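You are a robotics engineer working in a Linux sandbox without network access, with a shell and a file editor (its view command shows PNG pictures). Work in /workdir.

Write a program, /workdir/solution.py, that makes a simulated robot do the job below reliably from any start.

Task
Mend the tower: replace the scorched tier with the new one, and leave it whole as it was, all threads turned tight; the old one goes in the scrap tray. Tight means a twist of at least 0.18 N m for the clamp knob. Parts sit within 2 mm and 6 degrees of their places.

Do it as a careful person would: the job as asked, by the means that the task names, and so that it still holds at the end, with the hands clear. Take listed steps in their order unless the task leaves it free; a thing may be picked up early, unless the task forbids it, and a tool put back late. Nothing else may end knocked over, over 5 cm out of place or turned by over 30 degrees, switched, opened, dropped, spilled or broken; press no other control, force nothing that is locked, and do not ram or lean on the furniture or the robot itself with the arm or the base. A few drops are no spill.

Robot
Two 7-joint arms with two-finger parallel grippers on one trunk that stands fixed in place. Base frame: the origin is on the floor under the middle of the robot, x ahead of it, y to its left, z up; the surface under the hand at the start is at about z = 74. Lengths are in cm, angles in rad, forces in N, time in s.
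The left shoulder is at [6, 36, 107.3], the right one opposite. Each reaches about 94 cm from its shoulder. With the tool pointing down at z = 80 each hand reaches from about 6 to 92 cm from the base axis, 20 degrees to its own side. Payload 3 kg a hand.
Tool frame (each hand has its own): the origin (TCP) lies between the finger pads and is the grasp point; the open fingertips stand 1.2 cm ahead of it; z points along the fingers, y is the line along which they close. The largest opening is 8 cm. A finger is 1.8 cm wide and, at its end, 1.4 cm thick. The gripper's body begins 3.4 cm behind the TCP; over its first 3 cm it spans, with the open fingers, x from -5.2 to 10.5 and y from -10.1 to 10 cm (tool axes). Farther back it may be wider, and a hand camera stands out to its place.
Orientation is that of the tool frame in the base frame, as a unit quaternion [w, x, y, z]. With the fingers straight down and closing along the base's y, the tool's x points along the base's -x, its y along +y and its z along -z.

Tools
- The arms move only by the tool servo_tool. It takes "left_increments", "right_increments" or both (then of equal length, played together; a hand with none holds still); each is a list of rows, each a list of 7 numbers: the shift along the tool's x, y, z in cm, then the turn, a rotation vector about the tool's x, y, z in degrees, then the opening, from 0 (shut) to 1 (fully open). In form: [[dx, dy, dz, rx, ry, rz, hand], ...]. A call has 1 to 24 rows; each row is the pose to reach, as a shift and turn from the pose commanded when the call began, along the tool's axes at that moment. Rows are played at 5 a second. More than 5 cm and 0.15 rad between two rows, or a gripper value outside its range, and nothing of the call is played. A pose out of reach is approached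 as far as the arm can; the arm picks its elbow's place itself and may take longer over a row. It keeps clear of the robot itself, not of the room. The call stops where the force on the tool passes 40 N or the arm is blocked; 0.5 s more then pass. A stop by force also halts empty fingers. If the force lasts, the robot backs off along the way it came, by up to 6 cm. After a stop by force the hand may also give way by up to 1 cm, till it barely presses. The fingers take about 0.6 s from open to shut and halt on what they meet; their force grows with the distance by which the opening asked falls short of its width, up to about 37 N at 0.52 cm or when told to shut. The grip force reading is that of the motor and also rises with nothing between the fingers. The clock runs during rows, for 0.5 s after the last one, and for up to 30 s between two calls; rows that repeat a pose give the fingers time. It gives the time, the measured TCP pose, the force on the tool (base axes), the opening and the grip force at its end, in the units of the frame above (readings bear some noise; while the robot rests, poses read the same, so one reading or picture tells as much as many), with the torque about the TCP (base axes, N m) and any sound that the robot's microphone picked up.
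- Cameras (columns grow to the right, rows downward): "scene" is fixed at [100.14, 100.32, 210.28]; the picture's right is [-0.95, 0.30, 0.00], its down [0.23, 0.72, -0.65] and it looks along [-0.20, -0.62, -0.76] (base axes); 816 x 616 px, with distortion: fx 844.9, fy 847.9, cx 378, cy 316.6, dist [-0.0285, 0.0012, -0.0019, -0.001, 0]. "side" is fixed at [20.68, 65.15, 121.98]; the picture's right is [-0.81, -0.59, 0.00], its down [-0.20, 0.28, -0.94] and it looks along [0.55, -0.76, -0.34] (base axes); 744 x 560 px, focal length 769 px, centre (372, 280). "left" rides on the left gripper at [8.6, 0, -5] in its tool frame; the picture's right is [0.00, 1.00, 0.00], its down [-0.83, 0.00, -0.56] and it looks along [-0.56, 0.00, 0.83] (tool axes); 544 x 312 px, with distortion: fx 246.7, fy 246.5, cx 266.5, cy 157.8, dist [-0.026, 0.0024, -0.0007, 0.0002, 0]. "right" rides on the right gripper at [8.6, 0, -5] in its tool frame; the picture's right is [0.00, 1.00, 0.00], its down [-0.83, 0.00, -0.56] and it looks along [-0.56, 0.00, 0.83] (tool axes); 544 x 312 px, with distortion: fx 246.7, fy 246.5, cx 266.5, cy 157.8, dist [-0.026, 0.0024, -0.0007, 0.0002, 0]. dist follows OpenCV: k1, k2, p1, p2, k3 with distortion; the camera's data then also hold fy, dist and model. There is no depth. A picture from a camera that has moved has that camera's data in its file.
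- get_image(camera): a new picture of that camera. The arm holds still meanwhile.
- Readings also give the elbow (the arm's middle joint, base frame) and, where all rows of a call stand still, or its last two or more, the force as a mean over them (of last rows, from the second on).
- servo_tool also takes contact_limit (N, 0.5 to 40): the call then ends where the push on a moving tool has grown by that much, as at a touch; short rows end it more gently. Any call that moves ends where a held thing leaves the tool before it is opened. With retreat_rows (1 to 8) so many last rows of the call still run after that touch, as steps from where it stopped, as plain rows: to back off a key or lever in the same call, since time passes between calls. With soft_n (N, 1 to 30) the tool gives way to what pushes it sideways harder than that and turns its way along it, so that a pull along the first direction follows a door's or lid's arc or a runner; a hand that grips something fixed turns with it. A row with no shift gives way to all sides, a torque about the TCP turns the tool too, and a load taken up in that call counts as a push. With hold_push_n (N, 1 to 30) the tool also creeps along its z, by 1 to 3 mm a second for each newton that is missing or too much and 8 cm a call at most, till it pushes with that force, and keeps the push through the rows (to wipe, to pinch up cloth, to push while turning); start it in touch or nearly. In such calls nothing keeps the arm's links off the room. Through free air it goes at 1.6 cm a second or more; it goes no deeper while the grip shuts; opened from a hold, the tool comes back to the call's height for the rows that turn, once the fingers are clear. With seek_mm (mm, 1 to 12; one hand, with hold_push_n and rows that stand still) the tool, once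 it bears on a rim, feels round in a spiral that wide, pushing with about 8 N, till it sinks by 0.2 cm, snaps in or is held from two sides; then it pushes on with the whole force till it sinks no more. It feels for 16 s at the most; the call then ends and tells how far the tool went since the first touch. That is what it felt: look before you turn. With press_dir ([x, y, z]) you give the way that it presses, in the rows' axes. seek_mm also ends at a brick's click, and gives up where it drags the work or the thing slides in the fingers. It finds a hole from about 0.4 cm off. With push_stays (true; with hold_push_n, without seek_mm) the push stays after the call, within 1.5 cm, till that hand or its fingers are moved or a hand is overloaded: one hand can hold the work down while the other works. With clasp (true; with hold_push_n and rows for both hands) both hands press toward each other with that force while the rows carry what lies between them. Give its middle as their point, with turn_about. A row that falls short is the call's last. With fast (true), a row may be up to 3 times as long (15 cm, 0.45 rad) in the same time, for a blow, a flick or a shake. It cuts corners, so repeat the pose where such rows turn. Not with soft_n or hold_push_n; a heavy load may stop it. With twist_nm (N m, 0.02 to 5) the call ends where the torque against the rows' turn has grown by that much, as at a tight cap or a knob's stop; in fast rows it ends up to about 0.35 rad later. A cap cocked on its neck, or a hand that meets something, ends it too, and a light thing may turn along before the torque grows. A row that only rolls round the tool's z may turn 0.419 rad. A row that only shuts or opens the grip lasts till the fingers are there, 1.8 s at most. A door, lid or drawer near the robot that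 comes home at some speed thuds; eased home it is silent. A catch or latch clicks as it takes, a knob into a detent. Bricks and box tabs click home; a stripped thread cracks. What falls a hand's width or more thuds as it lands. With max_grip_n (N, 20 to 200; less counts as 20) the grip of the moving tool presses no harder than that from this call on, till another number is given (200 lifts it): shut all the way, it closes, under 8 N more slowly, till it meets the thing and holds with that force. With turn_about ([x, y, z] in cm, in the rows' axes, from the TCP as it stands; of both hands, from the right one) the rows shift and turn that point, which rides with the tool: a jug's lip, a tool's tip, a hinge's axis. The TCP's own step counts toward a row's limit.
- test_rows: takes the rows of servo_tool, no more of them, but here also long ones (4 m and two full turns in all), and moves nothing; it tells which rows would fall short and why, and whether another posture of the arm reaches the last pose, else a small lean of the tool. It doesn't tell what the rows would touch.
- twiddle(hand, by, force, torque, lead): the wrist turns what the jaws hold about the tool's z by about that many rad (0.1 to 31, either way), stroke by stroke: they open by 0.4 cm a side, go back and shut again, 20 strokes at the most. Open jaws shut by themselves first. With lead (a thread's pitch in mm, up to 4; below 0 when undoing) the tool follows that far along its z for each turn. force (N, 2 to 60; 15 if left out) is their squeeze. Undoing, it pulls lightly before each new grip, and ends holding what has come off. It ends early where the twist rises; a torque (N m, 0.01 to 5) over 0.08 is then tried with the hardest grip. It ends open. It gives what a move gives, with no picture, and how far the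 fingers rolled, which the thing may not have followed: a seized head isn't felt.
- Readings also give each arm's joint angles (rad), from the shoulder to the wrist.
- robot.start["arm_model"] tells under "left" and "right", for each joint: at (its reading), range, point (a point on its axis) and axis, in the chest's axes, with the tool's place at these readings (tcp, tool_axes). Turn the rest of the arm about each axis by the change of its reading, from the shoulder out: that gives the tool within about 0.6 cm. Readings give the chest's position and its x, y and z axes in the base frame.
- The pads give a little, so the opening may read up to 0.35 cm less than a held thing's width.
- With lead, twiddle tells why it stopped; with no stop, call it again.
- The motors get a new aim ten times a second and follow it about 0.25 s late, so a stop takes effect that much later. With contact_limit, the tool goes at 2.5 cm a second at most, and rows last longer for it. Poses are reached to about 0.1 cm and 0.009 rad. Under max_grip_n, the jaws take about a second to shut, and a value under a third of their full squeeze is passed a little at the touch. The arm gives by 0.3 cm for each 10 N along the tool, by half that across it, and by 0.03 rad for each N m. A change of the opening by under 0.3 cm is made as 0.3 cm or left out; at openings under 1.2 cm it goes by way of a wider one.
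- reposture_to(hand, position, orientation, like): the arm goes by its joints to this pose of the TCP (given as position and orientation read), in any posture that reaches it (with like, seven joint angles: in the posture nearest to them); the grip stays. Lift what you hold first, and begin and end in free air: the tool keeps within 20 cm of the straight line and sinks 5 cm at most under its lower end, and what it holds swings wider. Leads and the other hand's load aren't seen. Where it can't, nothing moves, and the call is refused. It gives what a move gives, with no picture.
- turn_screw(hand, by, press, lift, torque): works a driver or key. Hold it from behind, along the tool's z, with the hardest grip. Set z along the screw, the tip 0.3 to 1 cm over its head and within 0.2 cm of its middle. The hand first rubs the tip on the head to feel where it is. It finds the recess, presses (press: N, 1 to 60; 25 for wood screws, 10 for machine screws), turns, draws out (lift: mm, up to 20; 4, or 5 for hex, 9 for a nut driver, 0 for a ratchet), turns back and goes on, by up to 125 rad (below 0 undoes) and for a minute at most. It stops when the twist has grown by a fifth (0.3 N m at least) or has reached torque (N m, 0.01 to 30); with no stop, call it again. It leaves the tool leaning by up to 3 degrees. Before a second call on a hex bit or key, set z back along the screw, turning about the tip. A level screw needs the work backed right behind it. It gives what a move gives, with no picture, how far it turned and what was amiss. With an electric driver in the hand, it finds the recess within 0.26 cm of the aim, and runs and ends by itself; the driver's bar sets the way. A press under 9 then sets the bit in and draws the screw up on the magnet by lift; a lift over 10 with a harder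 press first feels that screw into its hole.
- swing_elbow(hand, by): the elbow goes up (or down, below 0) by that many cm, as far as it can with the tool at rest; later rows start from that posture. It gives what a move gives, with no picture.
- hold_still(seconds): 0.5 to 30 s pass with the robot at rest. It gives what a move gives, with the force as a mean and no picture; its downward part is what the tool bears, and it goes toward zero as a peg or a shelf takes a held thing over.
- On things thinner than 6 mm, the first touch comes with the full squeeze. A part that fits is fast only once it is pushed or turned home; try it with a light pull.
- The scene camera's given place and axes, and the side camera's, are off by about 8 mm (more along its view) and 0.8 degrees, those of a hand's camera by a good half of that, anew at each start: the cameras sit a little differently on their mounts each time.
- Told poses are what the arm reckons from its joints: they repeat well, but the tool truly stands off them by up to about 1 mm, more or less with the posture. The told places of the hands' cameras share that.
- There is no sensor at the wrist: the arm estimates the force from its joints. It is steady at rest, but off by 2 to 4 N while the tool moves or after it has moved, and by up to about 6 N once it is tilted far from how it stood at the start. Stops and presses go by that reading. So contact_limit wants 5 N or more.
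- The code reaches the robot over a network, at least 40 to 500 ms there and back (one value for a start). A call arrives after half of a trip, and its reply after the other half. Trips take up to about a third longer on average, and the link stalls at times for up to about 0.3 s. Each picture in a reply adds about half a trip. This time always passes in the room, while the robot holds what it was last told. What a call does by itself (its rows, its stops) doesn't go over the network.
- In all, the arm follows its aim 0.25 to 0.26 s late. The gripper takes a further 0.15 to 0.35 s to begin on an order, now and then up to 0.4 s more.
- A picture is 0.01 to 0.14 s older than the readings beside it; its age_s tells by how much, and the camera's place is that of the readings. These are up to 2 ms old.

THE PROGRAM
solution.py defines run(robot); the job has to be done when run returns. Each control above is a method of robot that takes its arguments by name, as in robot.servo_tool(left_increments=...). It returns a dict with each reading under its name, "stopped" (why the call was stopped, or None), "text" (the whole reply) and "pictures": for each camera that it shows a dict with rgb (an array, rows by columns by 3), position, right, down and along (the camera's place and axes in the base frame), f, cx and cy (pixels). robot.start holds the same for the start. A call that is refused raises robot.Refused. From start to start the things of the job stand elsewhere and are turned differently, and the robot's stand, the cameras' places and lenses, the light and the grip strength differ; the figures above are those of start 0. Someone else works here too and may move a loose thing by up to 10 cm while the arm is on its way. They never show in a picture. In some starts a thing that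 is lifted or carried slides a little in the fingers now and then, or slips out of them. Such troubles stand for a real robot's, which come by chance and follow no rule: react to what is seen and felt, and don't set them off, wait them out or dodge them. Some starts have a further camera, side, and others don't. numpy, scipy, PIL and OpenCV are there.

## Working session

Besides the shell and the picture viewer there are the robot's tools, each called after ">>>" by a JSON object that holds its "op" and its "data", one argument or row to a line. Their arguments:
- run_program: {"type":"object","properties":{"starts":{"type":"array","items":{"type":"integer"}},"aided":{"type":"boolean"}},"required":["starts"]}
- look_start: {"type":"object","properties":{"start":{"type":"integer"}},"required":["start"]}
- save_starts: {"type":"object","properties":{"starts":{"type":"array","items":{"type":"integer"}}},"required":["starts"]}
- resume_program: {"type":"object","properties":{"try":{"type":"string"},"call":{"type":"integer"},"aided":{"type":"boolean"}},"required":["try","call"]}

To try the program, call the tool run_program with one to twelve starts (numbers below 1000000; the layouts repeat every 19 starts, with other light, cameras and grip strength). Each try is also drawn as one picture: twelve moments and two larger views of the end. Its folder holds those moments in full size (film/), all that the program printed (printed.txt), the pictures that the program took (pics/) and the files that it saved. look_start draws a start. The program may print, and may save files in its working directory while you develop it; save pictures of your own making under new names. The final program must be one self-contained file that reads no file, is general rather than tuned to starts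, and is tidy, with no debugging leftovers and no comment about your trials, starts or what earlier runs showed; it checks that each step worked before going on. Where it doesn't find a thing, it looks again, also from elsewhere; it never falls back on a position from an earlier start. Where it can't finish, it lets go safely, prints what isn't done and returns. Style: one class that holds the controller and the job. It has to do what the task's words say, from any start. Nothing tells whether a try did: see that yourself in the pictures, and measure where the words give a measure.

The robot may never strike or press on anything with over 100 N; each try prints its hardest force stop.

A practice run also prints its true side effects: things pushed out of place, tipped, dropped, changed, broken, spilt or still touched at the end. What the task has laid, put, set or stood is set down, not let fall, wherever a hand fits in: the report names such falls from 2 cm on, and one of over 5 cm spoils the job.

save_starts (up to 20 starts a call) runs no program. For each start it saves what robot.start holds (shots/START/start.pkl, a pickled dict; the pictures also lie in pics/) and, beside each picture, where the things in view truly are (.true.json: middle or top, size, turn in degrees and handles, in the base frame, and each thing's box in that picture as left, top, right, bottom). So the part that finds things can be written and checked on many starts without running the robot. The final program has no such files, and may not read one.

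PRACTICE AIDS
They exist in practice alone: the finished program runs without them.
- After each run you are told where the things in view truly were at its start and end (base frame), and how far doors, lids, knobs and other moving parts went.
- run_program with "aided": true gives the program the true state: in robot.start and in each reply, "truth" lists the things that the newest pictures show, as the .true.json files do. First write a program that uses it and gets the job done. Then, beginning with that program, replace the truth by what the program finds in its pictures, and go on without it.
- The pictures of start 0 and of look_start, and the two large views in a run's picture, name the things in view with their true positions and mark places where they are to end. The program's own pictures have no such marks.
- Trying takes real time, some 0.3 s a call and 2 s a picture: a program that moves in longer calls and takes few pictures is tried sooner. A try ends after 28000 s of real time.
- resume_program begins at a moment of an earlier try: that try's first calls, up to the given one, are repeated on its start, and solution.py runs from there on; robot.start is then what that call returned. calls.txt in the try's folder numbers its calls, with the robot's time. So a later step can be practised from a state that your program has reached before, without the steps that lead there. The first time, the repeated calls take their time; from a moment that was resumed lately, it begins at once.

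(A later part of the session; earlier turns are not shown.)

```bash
            starts += [pose for poses in lies for pose in likely_poses(view, clear, model, poses, places)]
        fits = [fit(views, model, pose, scene, slack) for pose in starts for slack in {RESTING, thing.slack}]
        least = 110 if thing is self.tray else 15 if thing.name == "knob" else 60
        return max((found for found in fits if trusted(found, least) and self.has_room(thing, found.pose)),
                   key=merit, default=None)

    def has_room(self, thing, pose):
        """Whether the thing, posed so, would be clear of the table and of the other parts."""
        corners = apply(pose, thing.model.corners)
        others = [other for other in self.things if other not in (thing, self.tray) and other.name != "leaflet"]
        return corners[:, 2].min() > TABLE - 0.6 and np.mean(corners[:, 2] > ground(terrain(others, 0), corners) - 0.9) > 0.7

    def identify(self, views):
        """Find in one camera's views what is missing."""
        for thing in list(self.missing):
            if found := self.seek(views, thing):
                self.missing.remove(thing)
                thing.pose, thing.error, thing.slack = found.pose, found.error, found.slack
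                if thing.loose and self.tower in self.things and self.seated(thing):
                    self.tower.parts += thing.parts
                else:
                    self.things.append(thing)

    def seated(self, thing):
        """Whether the part sits in the next place on the rod."""
        x, y, z = apply(np.linalg.inv(self.tower.seat(len(self.tower.parts))), thing.pose[:3, 3])
        return (np.hypot(x, y) < 0.6 and -0.3 < z < 0.3 + THREAD * (thing.name == "knob") and thing.pose[2, 2] > 0.98
                and abs(thing.turn_from(yaw_of(self.tower.pose))) < 8)

    def lookouts(self, thing):
        """Hands and groups of stances from which to look for the thing: over where it was, then farther off."""
        hands = [hand for hand in self.hands if hand.load] or self.hands
        if thing.pose is not None:
            point = np.r_[thing.centre()[:2], TABLE + 20]
            for back, hand in product((0, 9), sorted(hands, key=lambda hand: np.linalg.norm(hand.pose[:3, 3] - point))):
                above = point + back * (unit(hand.shoulder - point) + 0.5 * UP)
                stances = np.array([np.r_[above, middle_heading(hand, above) + turn, 90] for turn in (100, 0, -100)])
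                yield hand, stances[np.isfinite(posture(hand, pose_of(stances))[0])]
        for stance, hand in product(OVERVIEWS, hands):
            yield hand, [np.multiply(stance, (1, hand.side, 1, hand.side, 1.0))]

    def survey(self, thing):
        """Look for the thing from one place after another."""
        for hand, stances in self.lookouts(thing):
            if len(stances) and self.attempt(self.make_room, hand):
                views = [self.view(hand) for stance in stances if self.attempt(self.travel, hand, stance)]
                self.identify(views)
            if thing not in self.missing:
                return
        if thing.name != "leaflet":
            raise Mishap(f"the {thing.name} part is nowhere to be seen")
        self.missing.remove(thing)

    def outlooks(self, hand, thing, stance):
        """Stances near this one and turned like it that show the thing, the best first."""
        shifts = box((-5, 0, 5, 9.5, 15, 20), (-9, -4.5, 0, 4.5, 9), (2, 5.5, 10.5, 15))
        shifts = shifts @ [-toward(stance[3]), toward(stance[3] + 90), UP]
        stances = np.vstack([self.entry(hand, stance), stance + np.pad(shifts, ((0, 0), (0, 2)))])
        poses = pose_of(stances)
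        strain, _, arm = posture(hand, poses)
        points = np.concatenate([hand_points(poses, self.load_points(hand)), arm], -2)
        clear = (points[..., 2] > np.maximum(ground(terrain(self.obstacles(), 1.5), points), TABLE + 1)).all(1)
        points, normals, _ = (values[:80] for values in thing.model.skin)
        points, normals, worth = apply(thing.pose, points), normals @ thing.pose[:3, :3].T, {}
        for k in np.flatnonzero(clear & np.isfinite(strain)):
            camera = SimpleNamespace(**{**vars(hand.view), "pose": poses[k] @ hand.lens})
            sights = points - camera.pose[:3, 3]
            distances, facing = np.linalg.norm(sights, axis=1), (sights * normals).sum(1) < 0
            depths, _ = cast(self.scene(thing) + self.blinds(hand, poses[k]), camera.pose[:3, 3], unit(sights))
            share = (in_picture(camera, project(camera, points), 10) & (depths > distances))[facing].mean()
            if share > 0.25:
                worth[k] = (min(share, 0.8) - 0.01 * distances.mean() - 0.03 * strain[k]
                            - 0.012 * np.linalg.norm(stances[k] - stances[0]))
        return stances[sorted(worth, key=worth.get, reverse=True)]

    def inspect(self, hand, thing, stance):
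        """Look at the thing from near the stance, and from elsewhere till it is seen well."""
        tried = []
        for outlook in self.outlooks(hand, thing, stance):
            if len(tried) < 3 and all(np.linalg.norm(outlook - other) > 6 for other in tried):
                tried.append(outlook)
                self.travel(hand, outlook)
                thing.error = max(thing.error, 0.5)
                if self.watch(hand, thing, 1.0 + 5 * hand.doubt):
                    return hand.view
        self.shunned.append((hand, stance))
        self.lose(thing, "cannot be made out")

    def calibrate(self, hand, thing):
        """Find how the camera sits on its mount, from three sides of the thing."""
        top = np.r_[thing.centre()[:2], apply(thing.seat(), model_of(thing.parts[-1]).corners)[:, 2].max()]
        views = [self.inspect(hand, thing, np.r_[top, middle_heading(hand, top) + turn, 90]) for turn in (100, 0, -100)]
        found = fit(views, thing.model, thing.pose, self.scene(thing), thing.slack)
        if not trusted(found):
            self.lose(thing, "looks different from each side")
        hand.mount, hand.lens, hand.doubt = hand.mount @ found.mount, hand.lens @ found.mount, 0.03
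        thing.pose, thing.error = found.pose, found.error

    def check_hold(self, hand, view):
        """See whether the load has slid in the fingers."""
        bare = SimpleNamespace(**{**vars(view), "blinds": view.blinds[:2]})
        model, fits = model_of(hand.load), []
        for x, z, tilt in [(0, 0, 0), *product((-0.7, 0.7), (-0.7, 0.7), (-8, 8))]:
            start = hand.pose @ frame((x, 0, z), (0, tilt, 0)) @ hand.hold
            fits.append(fit([bare], model, start, self.scene(), HELD, hand.pose[:3, :3]))
            if fits[0].support > 0.65:
                break
        found = max(fits, key=merit)
        if found.count >= 25 and found.support > 0.85:
            hold = np.linalg.inv(hand.pose) @ found.pose
            slid = frame(turn=(0, wrap(tilt_of(hold, 0) - tilt_of(hand.hold, 0)), 0)) @ hand.hold
            slid[[0, 2], 3] = hold[[0, 2], 3]
            if np.abs(apply(slid, model.corners) - apply(hand.hold, model.corners)).max() > 0.4:
                hand.hold, view.blinds = slid, [*bare.blinds, (model, found.pose)]
        elif found.count >= 60 and found.support < 0.45 and hand.tries:
            hand.tries = 0
            raise Mishap(f"the {hand.load} part has turned in the fingers")

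    # Planning

    def maps(self, *without):
        return [terrain(self.obstacles(*without), margin) for margin in (0.5, 1.5, 3.5)]

    def cost(self, hand, stances, maps, lift=3.0):
        """What speaks against working at these stances, mishaps so far included."""
        return effort(hand, stances, maps, lift) + sum(
            8 * (np.abs(wrap(stances - stance)) < (12, 12, 16, 20, 8)).all(-1) for other, stance in self.shunned if other is hand)

    def ways(self, name):
        return list(product(self.hands, grasps_for(name, False)))

    def efforts(self, name, points, headings, maps, on_rod=False):
        """For each way (hand, grasp), point and heading: the cost of working there and the wrist's winding."""
        ways, grasps = self.ways(name), grasps_for(name, on_rod)
        costs = np.full((len(ways), len(points), len(headings)), np.inf)
        windings, lift = np.zeros(costs.shape), max(TABLE + ROD_TIP + 1.5 - points[0, 2], 2.0) if on_rod else 3.0
        for k, (hand, grasp) in enumerate(ways):
            if grasp in grasps:
                costs[k] = grasps[grasp] + self.cost(hand, grasp_stances(grasp, points, headings), maps, lift)
                middle = middle_heading(hand, points, grasp[0])[:, None]
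                windings[k] = wrap(headings - middle) + wrap(middle - 180)
        return costs, windings

    def site(self, name, thing, *without):
        """The point, headings, costs and windings for this part: at its level on the rod, in the tray, or as it stands."""
        pose = thing.seat(MENDED.index(name) if name in MENDED else 1) if thing is self.tower else thing.pose
        point, headings, extra = pose[:3, 3], HEADINGS if name == "knob" else yaw_of(pose) + 90.0 * np.arange(4), 0.0
        if thing is self.tray:
            point, headings = apply(pose, 0.4 * UP), yaw_of(pose) + HEADINGS
            extra = 4 * np.abs(toward(HEADINGS)[:, 0]) + [[0 if grasp[0] > 60 else np.inf] for _, grasp in self.ways(name)]
        costs, windings = self.efforts(name, point[None], headings, self.maps(thing, *without), thing is self.tower)
        return SimpleNamespace(point=point, headings=headings, costs=costs[:, 0] + extra, windings=windings[:, 0])

    def free_spots(self, name, *without):
        """Free spots on the table for this part, and how much each is in the way of the hands' further work."""
        radius, things = 0.65 * width_of(name), self.obstacles(*without)
        spots = SPOTS[ground(terrain(things, radius + 3), SPOTS) == TABLE]
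        costs = np.zeros(len(spots))
        for thing in things:
            if thing.name != "leaflet":
                part = thing.name if thing.loose else "new"
                site = self.site(part, thing, *without)
                way, heading = np.unravel_index(site.costs.argmin(), site.costs.shape)
                stance = grasp_stances(self.ways(part)[way][1], site.point[None], site.headings)[0, heading]
                lane = np.vstack([hand_points(pose_of(shifted(stance, back))) for back in (0, 3.5, 7, 10.5)])
                lane = lane[lane[:, 2] < TABLE + RISE[name] + 2.5]
                gaps = np.linalg.norm(spots[:, None, :2] - lane[:, :2], axis=2).min(1, initial=99)
                costs += (6 if thing.loose else 15) * (gaps < radius + 2.5)
        return spots, costs

    def plan(self, name, source, *without):
        """The best way to bring the part from the source to where it belongs, by way of a spot on the table if need be.

        Gives the way, the heading to take it from, the tower or tray (None for a spot), and the point and
        heading to put it at.
        """
        ways, goal = self.ways(name), self.tray if name == "scorched" else self.tower
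        target = self.site(name, goal, *without)
        stiffness = np.array([0.5 if grasp[0] > 60 else 1.5 for _, grasp in ways])

        def turning(site, windings):
            turn = (site.windings[:, None, None] - windings[..., None]) / 90
            return site.costs[:, None, None] + stiffness[:, None, None, None] * turn ** 2

        direct = turning(source, target.windings[:, None])[:, 0] + target.costs[..., None]
        best = direct.min() if goal is self.tray or self.tower.parts == MENDED[:MENDED.index(name)] else np.inf
        if best > 6:
            spots, hindrances = self.free_spots(name, *without)
            costs, windings = self.efforts(name, spots, HEADINGS, self.maps(*without))
            first, second = turning(source, windings), (turning(target, windings).min(-1) + costs).min(0)
            second = np.tile(second.reshape(len(spots), 4, -1).min(1), 4)
            detours = 0.04 * sum(np.linalg.norm(spots - site.point, axis=1) for site in (source, target))
            totals = 5 + first.min(-1) + costs + second + (hindrances + detours)[:, None]
            if totals.min() < best:
                way, spot, heading = np.unravel_index(totals.argmin(), totals.shape)
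                return ways[way], source.headings[first[way, spot, heading].argmin()], None, spots[spot], HEADINGS[heading]
        if np.isinf(best):
            raise Mishap(f"there is no way to move the {name} part")
        way, last, first = np.unravel_index(direct.argmin(), direct.shape)
        return ways[way], source.headings[first], goal, target.point, target.headings[last]

    # Handling

    def close_in(self, hand, thing, stance):
        """Bring the open fingers to the stance at the thing's topmost part, following it as it is seen better."""
        centre, yaw = thing.centre(), yaw_of(thing.pose)

        def aim():
            return stance_of(frame(thing.centre(), thing.turn_from(yaw) * UP) @ frame(-centre) @ pose_of(stance))

        self.make_room(hand)
        self.set_grip(hand, 8.0)
        if hand.doubt > 0.1:
            self.calibrate(hand, thing)
        self.inspect(hand, thing, aim())
        self.travel(hand, self.entry(hand, aim()))
        self.check_reach(hand, aim(), shifted(aim(), up=self.clearance(apply(thing.seat(), model_of(thing.parts[-1]).corners))))
        hand.inside = True
        self.follow(hand, [shifted(aim(), 4.5)], pace=2.5)
        self.watch(hand, thing, 0.7)
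        self.settle(hand, aim(), contact_limit=12)

    def pick(self, hand, thing, stance, tilt=0):
        """Take the thing's topmost part and lift it clear, to be set down at this tilt."""
        name, model = thing.parts[-1], model_of(thing.parts[-1])
        self.close_in(hand, thing, stance)
        height = hand.stance[2]
        if name == "knob" and thing is self.tower:
            self.unscrew(hand)
        self.set_grip(hand, width_of(name) - 0.75)
        if abs(hand.opening - width_of(name)) > 0.3:
            self.shun(hand, stance, f"did not close on the {name} part")
        centre, heading = thing.centre() + (hand.stance[2] - height) * UP, hand.stance[3]
        pose = frame(centre, heading * UP) @ frame(turn=(0, tilt_of(thing.pose, heading), 0)) @ frame(-model.centre)
        hand.hold = np.linalg.inv(pose_of(hand.stance)) @ pose
        hand.hold[1, 3] = 0.0
        hand.load, hand.rest, hand.tries = name, resting(model, tilt), 3 * thing.standing()
        if thing is self.tower:
            thing.parts, self.tight = thing.parts[:-1], False
        else:
            self.things.remove(thing)
        self.back_off(hand)
        self.look(hand)

    def sole(self, hand):
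        """The middle of the side of the load that it is to rest on."""
        return (hand.pose @ hand.hold @ np.linalg.inv(hand.rest))[:3, 3]

    def placing(self, hand, point, heading):
        """The stance that rests the load on the point."""
        sole = hand.hold @ np.linalg.inv(hand.rest)
        stance = np.r_[0, 0, 0, heading, np.degrees(np.arctan2(-sole[2, 2], sole[0, 2]))]
        stance[:3] = point - pose_of(stance)[:3, :3] @ sole[:3, 3]
        return stance

    def lower(self, hand, level):
        """Let the load down till it touches, a little past this level at most; gives the gap that is left."""
        for _ in range(2):
            self.follow(hand, [shifted(hand.stance, up=level - 0.12 - self.sole(hand)[2])], pace=0.5, contact_limit=7)
            if self.sole(hand)[2] < level + 0.15:
                break
        return self.sole(hand)[2] - level

    def set_down(self, hand, point, heading, tray=None):
        """Rest the load on the table, or in the tray."""
        if tray:
            self.inspect(hand, tray, self.placing(hand, point, heading))
            point = apply(tray.pose, 0.4 * UP)
        hover = self.placing(hand, point + (4.0 if tray else 2.5) * UP, heading)
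        self.travel(hand, hover)
        self.watch(hand, tray, 0.8) if tray else self.look(hand)
        hand.inside = True
        self.follow(hand, [self.placing(hand, point + 1.8 * UP, heading)], pace=1.2)
        if self.lower(hand, point[2]) > (0.45 if hand.tries else 1.6):
            self.shun(hand, hand.stance, "met something as it came down")
        thing = Thing((hand.load,), frame(point, hand.stance[3] * UP) @ hand.rest)
        hand.load = None
        self.things.append(thing)
        self.back_off(hand)
        self.watch(hand, thing, np.inf)

    def put_aside(self, hand):
        """Set the load down on the handiest spot; if on its side, with its top toward the robot."""
        spots, hindrances = self.free_spots(hand.load)
        stances = np.pad(spots, ((0, 0), (0, 2)))[:, None] + [self.placing(hand, 0, heading) for heading in HEADINGS]
        costs = (self.cost(hand, stances, self.maps()) + (wrap(HEADINGS - hand.stance[3]) / 90) ** 2
                 + 5 * hand.rest[0, 2] * toward(HEADINGS)[:, 0]
                 + (hindrances + 0.06 * np.linalg.norm(spots - self.sole(hand), axis=1)
                    + 0.06 * np.abs(hand.rest[2, 2] - 1) * np.abs(spots[:, 0] - 58))[:, None])
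        spot, heading = np.unravel_index(costs.argmin(), costs.shape)
        if np.isinf(costs.min()):
            raise Mishap(f"there is no place for the {hand.load} part")
        self.set_down(hand, spots[spot], HEADINGS[heading])

    def thread_on(self, hand, heading):
        """Slide the load down the rod onto its seat."""
        tower, knob = self.tower, hand.load == "knob"

        def aim(height):
            face = heading + (0 if knob else wrap(yaw_of(tower.pose) - heading, 90))
            return self.placing(hand, apply(tower.pose, height * UP), face)

        level = height_of(tower.parts) + THREAD * knob
        self.inspect(hand, tower, aim(level))
        self.travel(hand, aim(ROD_TIP + 2.0))
        self.watch(hand, tower, 0.5)
        self.check_reach(hand, aim(level))
        hand.inside = True
        self.settle(hand, aim(ROD_TIP + 0.5))
        for attempt in range(6):
            gap = self.lower(hand, TABLE + level)
            if gap < 0.25:
                break
            if gap < 0.9 and attempt % 2 and not knob:
                self.nest(hand)
            else:
                self.feel_in(hand, 4.0 if gap > ROD_TIP - level - 0.9 else 2.5)
        if not -0.35 < gap < 0.25 or np.linalg.norm(self.sole(hand)[:2] - tower.pose[:2, 3]) > 0.8:
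            hand.tries = 0
            raise Mishap(f"the {hand.load} part does not go down the rod")
        tower.parts, hand.load = (*tower.parts, hand.load), None
        self.back_off(hand)
        self.watch(hand, tower, np.inf)

    def feel_in(self, hand, width):
        """Press down lightly and feel round for the hole."""
        self.play(hand, [[0, 0, 0, 0, 0, 0, hand.grip]] * 2, hold_push_n=8, seek_mm=width,
                  press_dir=(-hand.pose[2, :3]).tolist())

    def nest(self, hand):
        """Turn the load to and fro about the rod, so that it drops over the boss below it."""
        point = self.sole(hand) - 0.15 * UP
        self.follow(hand, [self.placing(hand, point, hand.stance[3] + turn) for turn in (5, -5, 0)], contact_limit=15)

    def stroke(self, hand, turn, squeeze, press=0.0):
        """Turn the knob clockwise by this many degrees, bearing down by press, and go back with open fingers."""
        turns, hand.grip = np.linspace(0, turn, 12), 0.48
        rows = [[0, 0, press + PITCH * angle / 360, 0, 0, angle, (width_of("knob") - squeeze) / 8] for angle in turns]
        back = [[0, 0, PITCH * turn / 360, 0, 0, angle, hand.grip] for angle in turns[::-1]]
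        if press:
            self.set_grip(hand, width_of("knob") - squeeze)
            hand.grip = 0.48
        if self.play(hand, rows + back):
            raise Mishap("the hand was stopped as it turned the knob")

    def unscrew(self, hand):
        """Undo the knob till a light pull lifts it."""
        self.set_grip(hand, 3.85)
        for count in range(1, 17):
            self.stroke(hand, -STROKE, 0.55 if count == 1 else 0.3)
            if count * STROKE / 360 * PITCH > THREAD:
                self.set_grip(hand, 2.2)
                stance, force = hand.stance, hand.force[2]
                if not self.follow(hand, [shifted(stance, up=0.7)], pace=0.1, contact_limit=7) and hand.force[2] > force - 8:
                    return
                self.follow(hand, [stance])
                self.set_grip(hand, 3.85)
        raise Mishap("the knob does not come off")

    def knob_gap(self, hand, stance):
        """Look how high the knob stands over the lid."""
        tower = self.tower
        view = self.inspect(hand, tower, stance)
        below = [(model_of(*tower.parts[:-1]), tower.pose), *self.scene(tower)]
        found = fit([view], model_of("knob"), tower.seat() @ frame(0.3 * UP), below, (0.1, 0.1, 0.5, 0.1, 0.1, 3.0))
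        if found.count >= 10 and found.support >= 0.55:
            return found.pose[2, 3] - tower.seat()[2, 3]
        knob, tower.parts = Thing(("knob",), tower.seat()), tower.parts[:-1]
        self.lose(knob, "is not on the rod")

    def tighten(self):
        """Run the knob down its thread till the twist rises, and give it a last firm turn."""
        site = self.site("knob", self.tower)
        hand, grasp = self.ways("knob")[site.costs.min(1).argmin()]
        stance = np.r_[site.point + grasp[1] * UP, middle_heading(hand, site.point) + STROKE / 2, 90]
        self.make_room(hand)
        gap = np.clip(self.knob_gap(hand, stance), 0, THREAD)
        self.close_in(hand, self.tower, np.r_[self.tower.seat()[:3, 3] + (grasp[1] + gap) * UP, stance[3:]])
        self.set_grip(hand, 3.85)
        for _ in range(int(gap / PITCH * 360 / STROKE)):
            self.stroke(hand, STROKE, 0.25)
        self.follow(hand, [hand.stance - (0, 0, 0, 50, 0)])
        stops = 0
        for torque in (0.26, 0.26, 0.26, 0.24, 0.22, 0.22):
            reply = self.robot.twiddle(hand=hand.name, by=8.0, force=20, torque=torque, lead=10 * PITCH)
            stops, hand.grip = stops + 1 if "twist" in self.note(reply) else 0, hand.opening / 8
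            if stops == 2:
                self.settle(hand, np.r_[hand.stance[:2], site.point[2] + grasp[1], hand.stance[3], 90])
                self.stroke(hand, 45, 0.75, press=0.3)
                break
        self.back_off(hand)
        self.tight = self.knob_gap(hand, shifted(hand.stance, -8)) < 0.2 and stops == 2
        if not self.tight:
            raise Mishap("the knob is not tight yet")

    # The job

    def scrapped(self):
        tier = self.named("scorched")
        return bool(tier) and self.tray in self.things and all(
            np.abs(apply(np.linalg.inv(self.tray.pose), tier.centre())) < (5.0, 3.5, 3.6))

    def fetch(self, thing):
        """Pick up a standing part, or the topmost one of the tower."""
        name, without = thing.parts[-1], [thing] if thing.loose else []
        source = self.site(name, thing)
        (hand, grasp), heading, *_ = self.plan(name, source, *without)
        if name == "knob" and thing is self.tower:
            heading = middle_heading(hand, source.point) - STROKE / 2
        hand.grasp = grasp
        self.pick(hand, thing, grasp_stances(grasp, thing.seat()[None, :3, 3], np.array([heading]))[0, 0])

    def fetch_fallen(self, thing):
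        """Pick up a part that has fallen, so that it can be stood upright or at least laid more handily."""
        stances, tilts, drawbacks = map(np.array, zip(*righting_grasps(thing.name, thing.pose)))
        lift = self.clearance(apply(thing.pose, thing.model.corners))
        costs = drawbacks + [self.cost(hand, stances, self.maps(thing), lift) for hand in self.hands]
        hand, best = np.unravel_index(costs.argmin(), costs.shape)
        if np.isinf(costs.min()):
            self.lose(thing, "lies out of the hands' reach")
        self.pick(self.hands[hand], thing, stances[best], tilts[best])

    def deliver(self, hand):
        """Bring what the hand holds to where it belongs, or to a spot on the way there."""
        if hand.tries <= 1:
            hand.tries = 0
            return self.put_aside(hand)
        hand.tries -= 1
        point, ways = self.sole(hand), self.ways(hand.load)
        middle = middle_heading(hand, point, hand.grasp[0])
        source = SimpleNamespace(point=point, headings=hand.stance[3:4],
                                 costs=np.array([[0 if way[0] is hand and way[1] == hand.grasp else np.inf] for way in ways]),
                                 windings=np.full((len(ways), 1), wrap(hand.stance[3] - middle) + wrap(middle - 180)))
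        _, _, goal, point, heading = self.plan(hand.load, source)
        if goal is self.tower:
            self.thread_on(hand, heading)
        else:
            self.set_down(hand, point, heading, goal)

    def step(self):
        """Do the next thing that the job needs."""
        for hand in self.hands:
            self.back_off(hand)
        parts, laden = self.tower.parts, [hand for hand in self.hands if hand.load]
        fallen = [thing for thing in self.things
                  if not thing.standing() and not (thing.name == "scorched" and self.scrapped())]
        if self.missing:
            self.survey(self.missing[0])
        elif laden:
            self.deliver(laden[0])
        elif fallen:
            self.fetch_fallen(fallen[0])
        elif parts != MENDED[:len(parts)]:
            self.fetch(self.tower)
        elif not self.scrapped():
            self.fetch(self.named("scorched"))
        elif parts != MENDED:
            self.fetch(self.named(MENDED[len(parts)]))
        else:
            self.tighten()

    def undone(self):
        """What is left of the job."""
        checks = {"the scorched tier is not in the tray": self.scrapped(),
                  "the tower is not put together with the new tier": self.tower.parts == MENDED,
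                  "the knob is not tight": self.tight}
        return [words for words, done in checks.items() if not done]

    def attempt(self, action, *arguments):
        """Do the action; gives whether it went without a mishap."""
        try:
            action(*arguments)
            return True
        except (Mishap, self.robot.Refused) as mishap:
            print(f"Mishap: {mishap}.")
            return False

    def let_go(self, hand):
        """Put down what the hand holds, and take it clear."""
        self.back_off(hand)
        if hand.load:
            hand.tries = 0
            self.put_aside(hand)
        self.park(hand)

    def work(self):
        for hand in self.hands:
            self.identify([self.view(hand, self.robot.start)])
        steps = setbacks = 0
        while self.undone() and steps < 90 and setbacks < 7:
            steps, setbacks = steps + 1, 0 if self.attempt(self.step) else setbacks + 1
        for hand in sorted(self.hands, key=lambda hand: hand.stance[2]):
            any(self.attempt(self.let_go, hand) for _ in range(4))
        print(f"Not done: {'; '.join(self.undone())}." if self.undone() else "The tower is mended.")


def run(robot):
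    Mender(robot).work()
E
```

```text
(no output)
```

```bash
cd /workdir && ls && wc -l src/*.py && cat build.sh && cat src/a_geom.py
```

```text
__pycache__
build.sh
colstat.py
core.py
devtail.py
devtail_v1.py
dims.py
dims2.py
drift.py
dump.py
handgrid.py
hs.py
ky.py
layouts.py
lg.sh
lib.py
mk
mk.sh
mk_a.txt
mk_b.txt
mock.py
mock_v1.py
mont.py
ortho.py
pics
pv.py
reach.py
runs
shots
solution.py
src
src_v1
start0
t1.py
t2.py
t3.py
t4.py
t5.py
t6.py
t7.py
v
vis.py
  225 src/a_geom.py
  196 src/b_eye.py
  284 src/c_plan.py
  755 src/d_job.py
 1460 total
#!/bin/bash
# ./build.sh [dev]
cd /workdir
cat src/a_geom.py src/b_eye.py src/c_plan.py src/d_job.py > core.py
cp core.py solution.py
if [ "$1" = dev ]; then cat devtail.py >> solution.py; fi
python3 -m py_compile solution.py && wc -l solution.py
"""Mend the socket tower: swap the scorched tier for the new one and clamp the tower again.

Lengths are in cm. A hand's stance is (x, y, z, heading, pitch), the angles in degrees: the
fingers point along the heading, pitched down from level, and close along a level line.
"""
from functools import lru_cache
from itertools import product
from types import SimpleNamespace

import cv2
import numpy as np
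from scipy import ndimage
from scipy.spatial import ConvexHull
from scipy.spatial.transform import Rotation

TABLE = 74.0
UP = np.array([0.0, 0.0, 1.0])
GRID = np.stack(np.meshgrid(np.arange(36.0, 96), np.arange(-42.0, 40), TABLE, indexing="ij"), -1)[:, :, 0]

# How far each part raises the one that sits on it.
RISE = {"foot": 2.0, "scorched": 3.6, "new": 3.6, "socket": 3.6, "charger": 2.4, "lid": 1.3,
        "knob": 2.4, "tray": 2.2, "leaflet": 26.5}
MENDED = ("foot", "new", "socket", "charger", "lid", "knob")
ROD_TIP = 14.0
THREAD = 0.6
BOSS = 0.5

MAT, ORANGE, BLUE, GREY, DARK, WHITE, GOLD, BLACK, RED, BURNT, PRINT, UNKNOWN = range(12)


def frame(position=(0, 0, 0), turn=(0, 0, 0)):
    """A 4 x 4 pose from a position and a rotation vector in degrees."""
    pose = np.eye(4)
    pose[:3, :3] = Rotation.from_rotvec(turn, degrees=True).as_matrix()
    pose[:3, 3] = position
    return pose


def apply(pose, points):
    return points @ pose[:3, :3].T + pose[:3, 3]


def unit(vectors):
    return vectors / np.maximum(np.linalg.norm(vectors, axis=-1, keepdims=True), 1e-9)


def height_of(parts):
    return sum(RISE[name] for name in parts)


def outline(half, radius, z=0.0):
    """The corners of a level, rounded rectangle."""
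    angles = (np.arange(4)[:, None] + np.linspace(0, 1, 5)) * np.pi / 2
    centres = np.array([[1, 1], [-1, 1], [-1, -1], [1, -1]]) * (np.asarray(half) - radius)
    xy = centres[:, None] + radius * np.stack([np.cos(angles), np.sin(angles)], -1)
    return np.c_[xy.reshape(-1, 2), np.full(20, z)]


def prism(half, radius, low, high, chamfer=0.0):
    return np.r_[outline(half, radius, low), outline(half, radius, high - chamfer),
                 outline(np.asarray(half) - chamfer, radius - chamfer, high)]


def box(xs, ys, zs):
    return np.array(list(product(xs, ys, zs)), float)


def shapes_of(name):
    """A part's convex solids (corners, paint) and flat marks (pose, half size, radius, paint)."""
    rise = RISE[name]
    if name == "tray":
        return [(np.r_[outline((7.2, 5.7), 1.1), outline((7.5, 6.0), 1.4, rise)], RED)], []
    if name == "leaflet":
        sheet = np.r_[box((0, 0.3), (-21, 21), [0]), box((14.2, 14.5), (-21, 21), [rise])]
        return [(sheet, PRINT), (box((0.3, 19.3), (-21, 21), (0, 0.1)), UNKNOWN)], []
    if name == "knob":
        return [(prism(0.92, 0.92, 0, 1.25), WHITE), (prism(1.48, 1.48, 1.25, rise, 0.2), WHITE)], []
    if name == "lid":
        return [(prism(2.7, 0.7, 0, rise, 0.27), DARK)], [(frame(rise * UP), 0.55, 0.55, BLACK)]
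    boss = (prism(1.91, 0.4, rise, rise + BOSS, 0.1), DARK)
    if name == "foot":
        return [(prism(6.0, 1.95, 0, 1.5, 0.3), DARK), (prism(2.7, 0.7, 1.5, rise, 0.1), DARK), boss,
                (prism(0.3, 0.3, rise, ROD_TIP), UNKNOWN)], []
    top = frame((rise + BOSS) * UP)
    marks = [(top, 0.52, 0.52, BLACK)]
    for quarter in range(4):
        side = frame(turn=90 * quarter * UP)
        face = side @ frame((2.7, 0, 0), (0, 90, 0))
        marks.append((side @ top @ frame((1.19, 0, 0)), 0.23, 0.23, GOLD))
        if name == "charger":
            marks += [(face @ frame((-1.08, y, 0)), (0.23, 0.6), 0.05, BLUE) for y in (-0.89, 0.89)]
        else:
            marks.append((face @ frame((-1.72, 0, 0)), (1.37, 1.65), 0.5, BURNT if name == "scorched" else WHITE))
    paint = {"socket": BLUE, "charger": GREY}.get(name, ORANGE)
    return [(prism(2.7, 0.7, 0, rise, 0.1), paint), boss], marks


def spread(start, end, spacing):
    """Points spread evenly along a line, none at its ends."""
    count = max(1, round(np.linalg.norm(end - start) / spacing))
    return start + (np.arange(count)[:, None] + 0.5) / count * (end - start)


def make_model(solids, marks=(), tolerance=0.06):
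    """What the eye needs of a shape: its faces' planes, points on its edges and on its skin."""
    model = SimpleNamespace(solids=[], marks=[], pieces=[corners for corners, _ in solids], tolerance=tolerance)
    model.corners = np.vstack(model.pieces)
    edges, triangles, normals, owners = [], [], [], []

    for corners, paint in solids:
        hull = ConvexHull(corners)
        centre = (corners.min(0) + corners.max(0)) / 2
        model.solids.append((np.unique(hull.equations.round(5), axis=0), paint, centre,
                             np.linalg.norm(corners - centre, axis=1).max()))
        for i, (simplex, neighbours) in enumerate(zip(hull.simplices, hull.neighbors)):
            triangles.append(corners[simplex])
            normals.append(hull.equations[i, :3])
            owners.append(shaded(paint, hull.equations[i, 2]))
            for k, j in enumerate(neighbours):
                if j > i and hull.equations[i, :3] @ hull.equations[j, :3] < 0.999:
                    start, end = corners[np.delete(simplex, k)]
                    edges += [np.r_[point, unit(end - start), hull.equations[[i, j], :3].ravel()]
                              for point in spread(start, end, 0.35)]
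    for pose, half, radius, paint in marks:
        core, rim = np.r_[np.broadcast_to(half, 2) - radius, 0], outline(half, radius)[np.arange(20) % 5 % 2 == 0]
        model.marks.append((np.linalg.inv(pose), core[:2], radius, paint))
        for start, end in zip(rim, np.roll(rim, 1, 0)):
            for point in spread(start, end, 0.35) if np.linalg.norm(end - start) > 1e-6 else ():
                inner = np.clip(point, -core, core)
                edges.append(np.r_[apply(pose, inner + radius * unit(point - inner)),
                                   pose[:3, :3] @ unit(end - start), pose[:3, 2], -pose[:3, 2]])
    model.edges = np.array(edges)

    rng, triangles = np.random.default_rng(0), np.array(triangles)
    area = np.linalg.norm(np.cross(*(triangles[:, 1:] - triangles[:, :1]).transpose(1, 0, 2)), axis=1)
    picks = rng.choice(len(area), 1200, p=area / area.sum())
    points = np.einsum("nk,nkd->nd", rng.dirichlet(np.ones(3), len(picks)), triangles[picks])
    normals, paints = np.array(normals)[picks], paint_marks(model, points, np.array(owners)[picks])
    bare = paints != UNKNOWN
    for planes, *_ in model.solids:
        bare &= ((points + 0.05 * normals) @ planes[:, :3].T + planes[:, 3]).max(1) > 0
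    model.skin = points[bare], normals[bare], paints[bare]
    model.centre = (model.corners.min(0) + model.corners.max(0)) / 2
    return model


def shaded(paint, upward):
    """The steep faces of dark parts look black."""
    return np.where((paint == DARK) & (np.abs(upward) < 0.5), BLACK, paint)


def paint_marks(model, points, paints):
    for inverse, core, radius, paint in model.marks:
        local = apply(inverse, points)
        outside = np.linalg.norm(np.maximum(np.abs(local[:, :2]) - core, 0), axis=1)
        paints = np.where((np.abs(local[:, 2]) < 0.02) & (outside < radius), paint, paints)
    return paints


@lru_cache(maxsize=None)
def model_of(*parts):
    """The model of these parts, stacked from the bottom up."""
    solids, marks, level = [], [], 0.0
    for name in parts:
        own_solids, own_marks = shapes_of(name)
        solids += [(corners + level * UP, paint) for corners, paint in own_solids]
        marks += [(frame(level * UP) @ pose, *rest) for pose, *rest in own_marks]
        level += RISE[name]
    return make_model(solids, marks, {"tray": 0.18, "knob": 0.1}.get(parts[0], 0.06))


def resting(model, tilt):
    """The model's pose when it lies on the origin, tipped by the tilt toward x."""
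    pose = frame(turn=(0, tilt, 0)) @ frame(-model.centre)
    pose[2, 3] -= apply(pose, model.corners)[:, 2].min()
    return pose


@lru_cache(maxsize=None)
def finger_model():
    """The finger on the tool's +y side, with its pad at y = 0."""
    shank = np.r_[box((-1.1, 1.1), (0.5, 1.6), [-0.3]), box((-1.2, 1.2), (0.6, 2.9), [-3.4])]
    return make_model([(box((-1.0, 1.0), (0.0, 1.55), (-0.8, 1.3)), UNKNOWN), (shank, UNKNOWN)])


def cast(scene, origin, rays):
    """How far each ray goes among the (model, pose) pairs, and the paint that it meets."""
    depths, paints = np.full(len(rays), np.inf), np.full(len(rays), MAT)
    for model, pose in scene:
        start, ways = apply(np.linalg.inv(pose), origin), rays @ pose[:3, :3]
        met = np.zeros(len(rays), bool)
        for planes, paint, centre, radius in model.solids:
            near = np.flatnonzero(np.linalg.norm(np.cross(ways, centre - start), axis=1) < radius)
            slope = ways[near] @ planes[:, :3].T + 1e-12
            reach = -(planes[:, :3] @ start + planes[:, 3]) / slope
            entries = np.where(slope < 0, reach, -np.inf)
            enter, leave = entries.max(1), np.where(slope > 0, reach, np.inf).min(1)
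            hit = (enter > 0) & (enter < leave) & (enter < depths[near])
            depths[near[hit]], met[near[hit]] = enter[hit], True
            paints[near[hit]] = shaded(paint, planes[entries[hit].argmax(1), :3] @ pose[2, :3])
        paints[met] = paint_marks(model, start + ways[met] * depths[met, None], paints[met])
    return depths, paints


def project(view, points):
    """Pixels of points in the base frame; far outside the picture for those behind the lens."""
    local = (points - view.pose[:3, 3]) @ view.pose[:3, :3]
    depth = np.maximum(local[..., 2], 1e-3)
    x, y = np.clip(local[..., 0] / depth, -2, 2), np.clip(local[..., 1] / depth, -2, 2)
    k1, k2, p1, p2, k3 = view.dist
    r = x * x + y * y
    gain = 1 + r * (k1 + r * (k2 + r * k3))
    return view.centre + view.focal * np.stack([x * gain + 2 * p1 * x * y + p2 * (r + 2 * x * x),
                                                y * gain + 2 * p2 * x * y + p1 * (r + 2 * y * y)], -1)


def rays_through(view, pixels):
    flat = cv2.undistortPoints(((pixels - view.centre) / view.focal)[:, None], np.eye(3), view.dist)
    return unit(np.c_[flat[:, 0], np.ones(len(flat))]) @ view.pose[:3, :3].T


def sample(image, pixels):
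    """The image at these pixels, a two-dimensional array of them."""
    return cv2.remap(image, pixels.astype(np.float32), None, cv2.INTER_LINEAR,
                     borderMode=cv2.BORDER_REPLICATE)
```

```bash
cd /workdir && cat src/b_eye.py
```

```text
# Each paint's brightness, redness and blueness against the mat's, and how much they vary.
TONES = np.array([[0.00, 0.03, 0.01, 0.50, 0.12, 0.06],
                  [0.15, 1.05, -0.55, 0.55, 0.25, 0.35],
                  [0.15, -0.15, 0.55, 0.50, 0.35, 0.17],
                  [0.35, 0.38, 0.15, 0.35, 0.09, 0.08],
                  [-0.25, 0.42, 0.15, 0.35, 0.09, 0.07],
                  [0.75, 0.43, 0.10, 0.35, 0.08, 0.08],
                  [0.55, 0.52, -0.35, 0.35, 0.12, 0.25],
                  [-0.90, 0.45, 0.12, 0.60, 0.20, 0.15],
                  [0.00, 1.45, 0.04, 0.45, 0.22, 0.10],
                  [0.00, 0.55, -0.05, 0.90, 0.18, 0.22],
                  [0.65, 0.45, 0.08, 0.70, 0.10, 0.10]], np.float32)
# How far a pose may be off along and about its axes: of a thing that lies flat, anyhow, or in the fingers.
RESTING = (5.0, 5.0, 0.01, 0.03, 0.03, 30.0)
LEANING = (5.0, 5.0, 0.8, 15.0, 15.0, 30.0)
HELD = (0.6, 0.1, 0.6, 2.0, 6.0, 2.0)


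def make_view(picture, mount, doubt, blinds):
    """A picture with its camera, corrected by the mount's error, and how like each paint it is."""
    told = frame(picture["position"])
    told[:3, :3] = Rotation.from_matrix(np.c_[picture["right"], picture["down"], picture["along"]]).as_matrix()
    rgb = picture["rgb"].astype(np.float32)
    view = SimpleNamespace(pose=told @ mount, doubt=doubt, blinds=blinds, rgb=rgb, size=np.array(rgb.shape[1::-1]),
                           dist=np.array(picture.get("dist", np.zeros(5)), float),
                           centre=np.array([picture["cx"], picture["cy"]]),
                           focal=np.array([picture["f"], picture.get("fy", picture["f"])]))
    logs = np.log(cv2.GaussianBlur(rgb, (0, 0), 0.6) + 10)
    tone = np.dstack([logs.mean(2), logs[..., 0] - logs[..., 1], logs[..., 2] - logs[..., 1]])
    green = (tone[..., 1] < min(np.percentile(tone[..., 1], 10) + 0.28, -0.15)) & (tone[..., 2] < 0)
    probes = project(view, GRID[::4, ::4].reshape(-1, 3))
    columns, rows = probes[in_picture(view, probes)].astype(int).T
    mat = tone[rows, columns][green[rows, columns]]
    tone -= np.median(mat if len(mat) > 8 else tone[green] if green.any() else tone[0], axis=0)
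    distance = (((tone[:, :, None] - TONES[:, :3]) / TONES[:, 3:]) ** 2).sum(3)
    view.like = np.ascontiguousarray(1 / (1 + (distance / 5) ** 2).transpose(2, 0, 1))
    return view


def in_picture(view, pixels, border=2):
    return ((pixels > border) & (pixels < view.size - 1 - border)).all(-1)


def visible_edges(view, model, pose, others):
    """The model's edge points between two paints, their normals in the picture and those paints."""
    eye, turn = view.pose[:3, 3], pose[:3, :3].T
    points = apply(pose, model.edges[:, :3])
    pixels = project(view, points)
    facing = np.einsum("nkd,nd->nk", model.edges[:, 6:].reshape(-1, 2, 3) @ turn, points - eye)
    keep = np.flatnonzero(in_picture(view, pixels, 4) & (facing.min(1) < 0))
    if not len(keep):
        return np.zeros((0, 3)), np.zeros((0, 2)), np.zeros((0, 2), int)
    points, pixels = points[keep], pixels[keep]
    normals = unit(project(view, points + 0.01 * model.edges[keep, 3:6] @ turn) - pixels)[:, ::-1] * (1, -1)
    beside = pixels[:, None] + np.array([-2.0, -0.1, 0.1, 2.0])[:, None] * normals[:, None]
    depths, paints = cast([(model, pose), *others, *view.blinds], eye, rays_through(view, beside.reshape(-1, 2)))
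    depths, paints = depths.reshape(-1, 4), paints.reshape(-1, 4)
    good = ((paints[:, 0] == paints[:, 1]) & (paints[:, 1] != paints[:, 2]) & (paints[:, 2] == paints[:, 3])
            & (paints != UNKNOWN).all(1)
            & (np.abs(depths[:, 1:3].min(1) - np.linalg.norm(points - eye, axis=1)) < 0.25))
    return model.edges[keep[good], :3], normals[good], paints[good, 1:3]


def match_edges(view, pixels, normals, paints, reach):
    """How far along its normal each edge lies in the picture, and how well the paints fit there."""
    steps = np.arange(-reach - 2.5, reach + 2.6, 0.5)
    lines = pixels[:, None] + steps[:, None] * normals[:, None]
    tangents = normals[:, None, ::-1] * (1, -1)
    colours = sum(sample(view.rgb, lines + k * tangents) for k in (-1, 0, 1)) / 3
    slope = np.linalg.norm(ndimage.gaussian_filter1d(colours, 1.4, axis=1, order=1), axis=2)
    like, rows = np.array([sample(layer, lines) for layer in view.like]), np.arange(len(pixels))
    fitting = np.sqrt(like[paints[:, 0], rows, :-10] * like[paints[:, 1], rows, 10:])
    before, here, after = slope[:, 4:-6], slope[:, 5:-5], slope[:, 6:-4]
    worth = fitting * here / (here + 4) * (here >= before) * (here > after)
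    best = np.argmax(worth / (1 + (steps[5:-5] / reach) ** 2), axis=1)
    shift = (before - after) / np.minimum(2 * (before + after - 2 * here), -1e-6)
    return steps[5 + best] + 0.5 * np.clip(shift[rows, best], -0.5, 0.5), worth[rows, best]


def fit(views, model, pose, others=(), slack=RESTING, axes=np.eye(3)):
    """Pull the model's edges onto those in one camera's views.

    Gives the pose and its likely error, the error of the camera's mount, the number of edge points
    in sight and the share of them that the pictures bear out.
    """
    leeway = np.r_[slack, np.full(6, views[0].doubt)]
    pivot = frame(apply(pose, model.centre))
    pivot[:3, :3] = axes
    local, change = np.linalg.inv(pivot) @ pose, np.zeros(12)
    distance = np.linalg.norm(pivot[:3, 3] - views[0].pose[:3, 3])
    span, tolerance = np.multiply((0.7 + 3 * views[0].doubt, model.tolerance), views[0].focal[0] / distance)

    def moved(by):
        mount = frame(by[6:9], by[9:])
        return (pivot @ frame(by[:3], by[3:6]) @ local, mount,
                [SimpleNamespace(**{**vars(view), "pose": view.pose @ mount}) for view in views])

    def positions(by):
        place, _, cameras = moved(by)
        return np.concatenate([(project(view, apply(place, points)) * normals).sum(1)
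                               for view, (points, normals, _) in zip(cameras, edges)])

    for reach in np.geomspace(np.clip(span, 6, 40), max(2, 1.3 * tolerance), 5).round():
        place, mount, cameras = moved(change)
        edges = [visible_edges(view, model, place, others) for view in cameras]
        found = [match_edges(view, project(view, apply(place, points)), normals, paints, reach)
                 for view, (points, normals, paints) in zip(cameras, edges) if len(points)]
        if not found:
            return SimpleNamespace(pose=pose, slack=slack, error=np.inf, mount=np.eye(4), count=0, support=0.0)
        misses, worth = np.concatenate(found, axis=1)
        start = positions(change)
        slopes = np.array([positions(change + nudge) - start for nudge in 1e-3 * np.eye(12)]).T * 1e3
        step = np.zeros(12)
        for scale in np.linspace(reach / 2, reach / 4, 5):
            weights = worth / (1 + ((misses - slopes @ step) / scale) ** 2) ** 2 / max(1, reach / 6) ** 2
            covariance = np.linalg.inv((slopes.T * weights) @ slopes + np.diag(leeway ** -2))
            step = covariance @ ((slopes.T * weights) @ misses - change / leeway ** 2)
        change += step
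    place, mount, _ = moved(change)
    borne = (np.abs(misses - slopes @ step) < max(1.0, tolerance)) & (worth > 0.15)
    error = 2 * np.sqrt(covariance[0, 0] + covariance[1, 1]) + 0.002 * distance
    return SimpleNamespace(pose=place, slack=slack, error=error, mount=mount, count=len(borne), support=borne.mean())


def halo(corners):
    """Points just outside a shape, with the side from which the mat is seen at each of them."""
    angles = np.radians(np.arange(0, 360, 15))
    ways, points, normals = np.c_[np.cos(angles), np.sin(angles), 0 * angles], [], []
    for level, outward in ((corners[:, 2].min(), 1), (corners[:, 2].max(), -1)):
        rim = corners[np.abs(corners[:, 2] - level) < 1.0]
        centre = np.r_[rim[:, :2].mean(0), level]
        spans = (((rim - centre) @ ways.T).max(0) + 0.7) / np.maximum(ways @ ways.T, 1e-6)
        points.append(centre + ways * spans.min(1)[:, None])
        normals.append(outward * ways + 0.3 * UP)
    return np.vstack(points), np.vstack(normals)


def likeness(view, layers, clear, model, pose, places):
    """How well the paints fit the model, posed so and shifted to each place, with mat round it."""
    points, normals, paints = (values[:200] for values in model.skin)
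    ring, sides = halo(apply(pose, model.corners))
    spots = places[:, None] + np.r_[apply(pose, points), ring]
    pixels = project(view, spots)
    facing = np.maximum((unit(view.pose[:3, 3] - spots) * np.r_[normals @ pose[:3, :3].T, sides]).sum(2), 0)
    seen = in_picture(view, pixels) * sample(clear, pixels) * facing
    paints, scores, total = np.r_[paints, np.full(len(ring), MAT)], 0.0, 0.0
    for paint in np.unique(paints):
        own = paints == paint
        weight = seen[:, own].sum(1) + 1e-6
        like = (sample(layers[paint], pixels[:, own]) * seen[:, own]).sum(1) / weight
        scores += np.sqrt(weight) * np.log((like + 0.05) / 0.4)
        total += np.sqrt(facing[:, own].sum(1))
    return scores / total


def unexplained(view, scene):
    """A mask of the picture, 0 where the hand or a thing of the scene is seen."""
    rows, columns = np.mgrid[1:view.size[1]:3, 1:view.size[0]:3]
    rays = rays_through(view, np.c_[columns.ravel(), rows.ravel()])
    hidden = np.isfinite(cast(view.blinds, view.pose[:3, 3], rays)[0])
    paints = cast(scene, view.pose[:3, 3], rays)[1]
    like = view.like[np.minimum(paints, PRINT), rows.ravel(), columns.ravel()]
    known = hidden | (paints >= PRINT) | ((paints != MAT) & (like > 0.2))
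    return cv2.resize(np.float32(~known).reshape(rows.shape), tuple(view.size), interpolation=cv2.INTER_NEAREST)


def likely_poses(view, clear, model, poses, places, count=3):
    """The likeliest of these poses of the model, each shifted to any of these places."""
    places = places[in_picture(view, project(view, places + apply(poses[0], model.centre)), -10)]
    if not len(places):
        return []
    size = int(np.clip(200 / (view.pose[2, 3] - TABLE), 3, 13)) | 1
    soft = [cv2.blur(layer, (3, 3)) for layer in view.like]
    wide = [cv2.dilate(layer, np.ones((size, size))) for layer in soft]
    wide[MAT], wide[RED], wide[PRINT] = soft[MAT], soft[RED], soft[PRINT]
    scores = np.max([likeness(view, wide, clear, model, pose, places) for pose in poses[::3]], axis=0)
    nearby, found = box(np.linspace(-1.2, 1.2, 7), np.linspace(-1.2, 1.2, 7), [0]), []
    while len(found) < count and scores.max() > 0:
        place = places[scores.argmax()]
        scores[np.linalg.norm(places - place, axis=1) < 3] = -1
        fine = np.array([likeness(view, soft, clear, model, pose, place + nearby) for pose in poses])
        k, spot = np.unravel_index(fine.argmax(), fine.shape)
        found.append(frame(place + nearby[spot]) @ poses[k])
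    return found


def trusted(found, least=40):
    return found.count >= least and found.support >= 0.68


def merit(found):
    """How much speaks for a fit; a pose that is flat and upright needs less."""
    doubt = 0.08 * (found.slack is LEANING) + 0.03 * (found.pose[2, 2] < 0.9)
    return (found.support - 0.5 - doubt) * np.sqrt(found.count)
```

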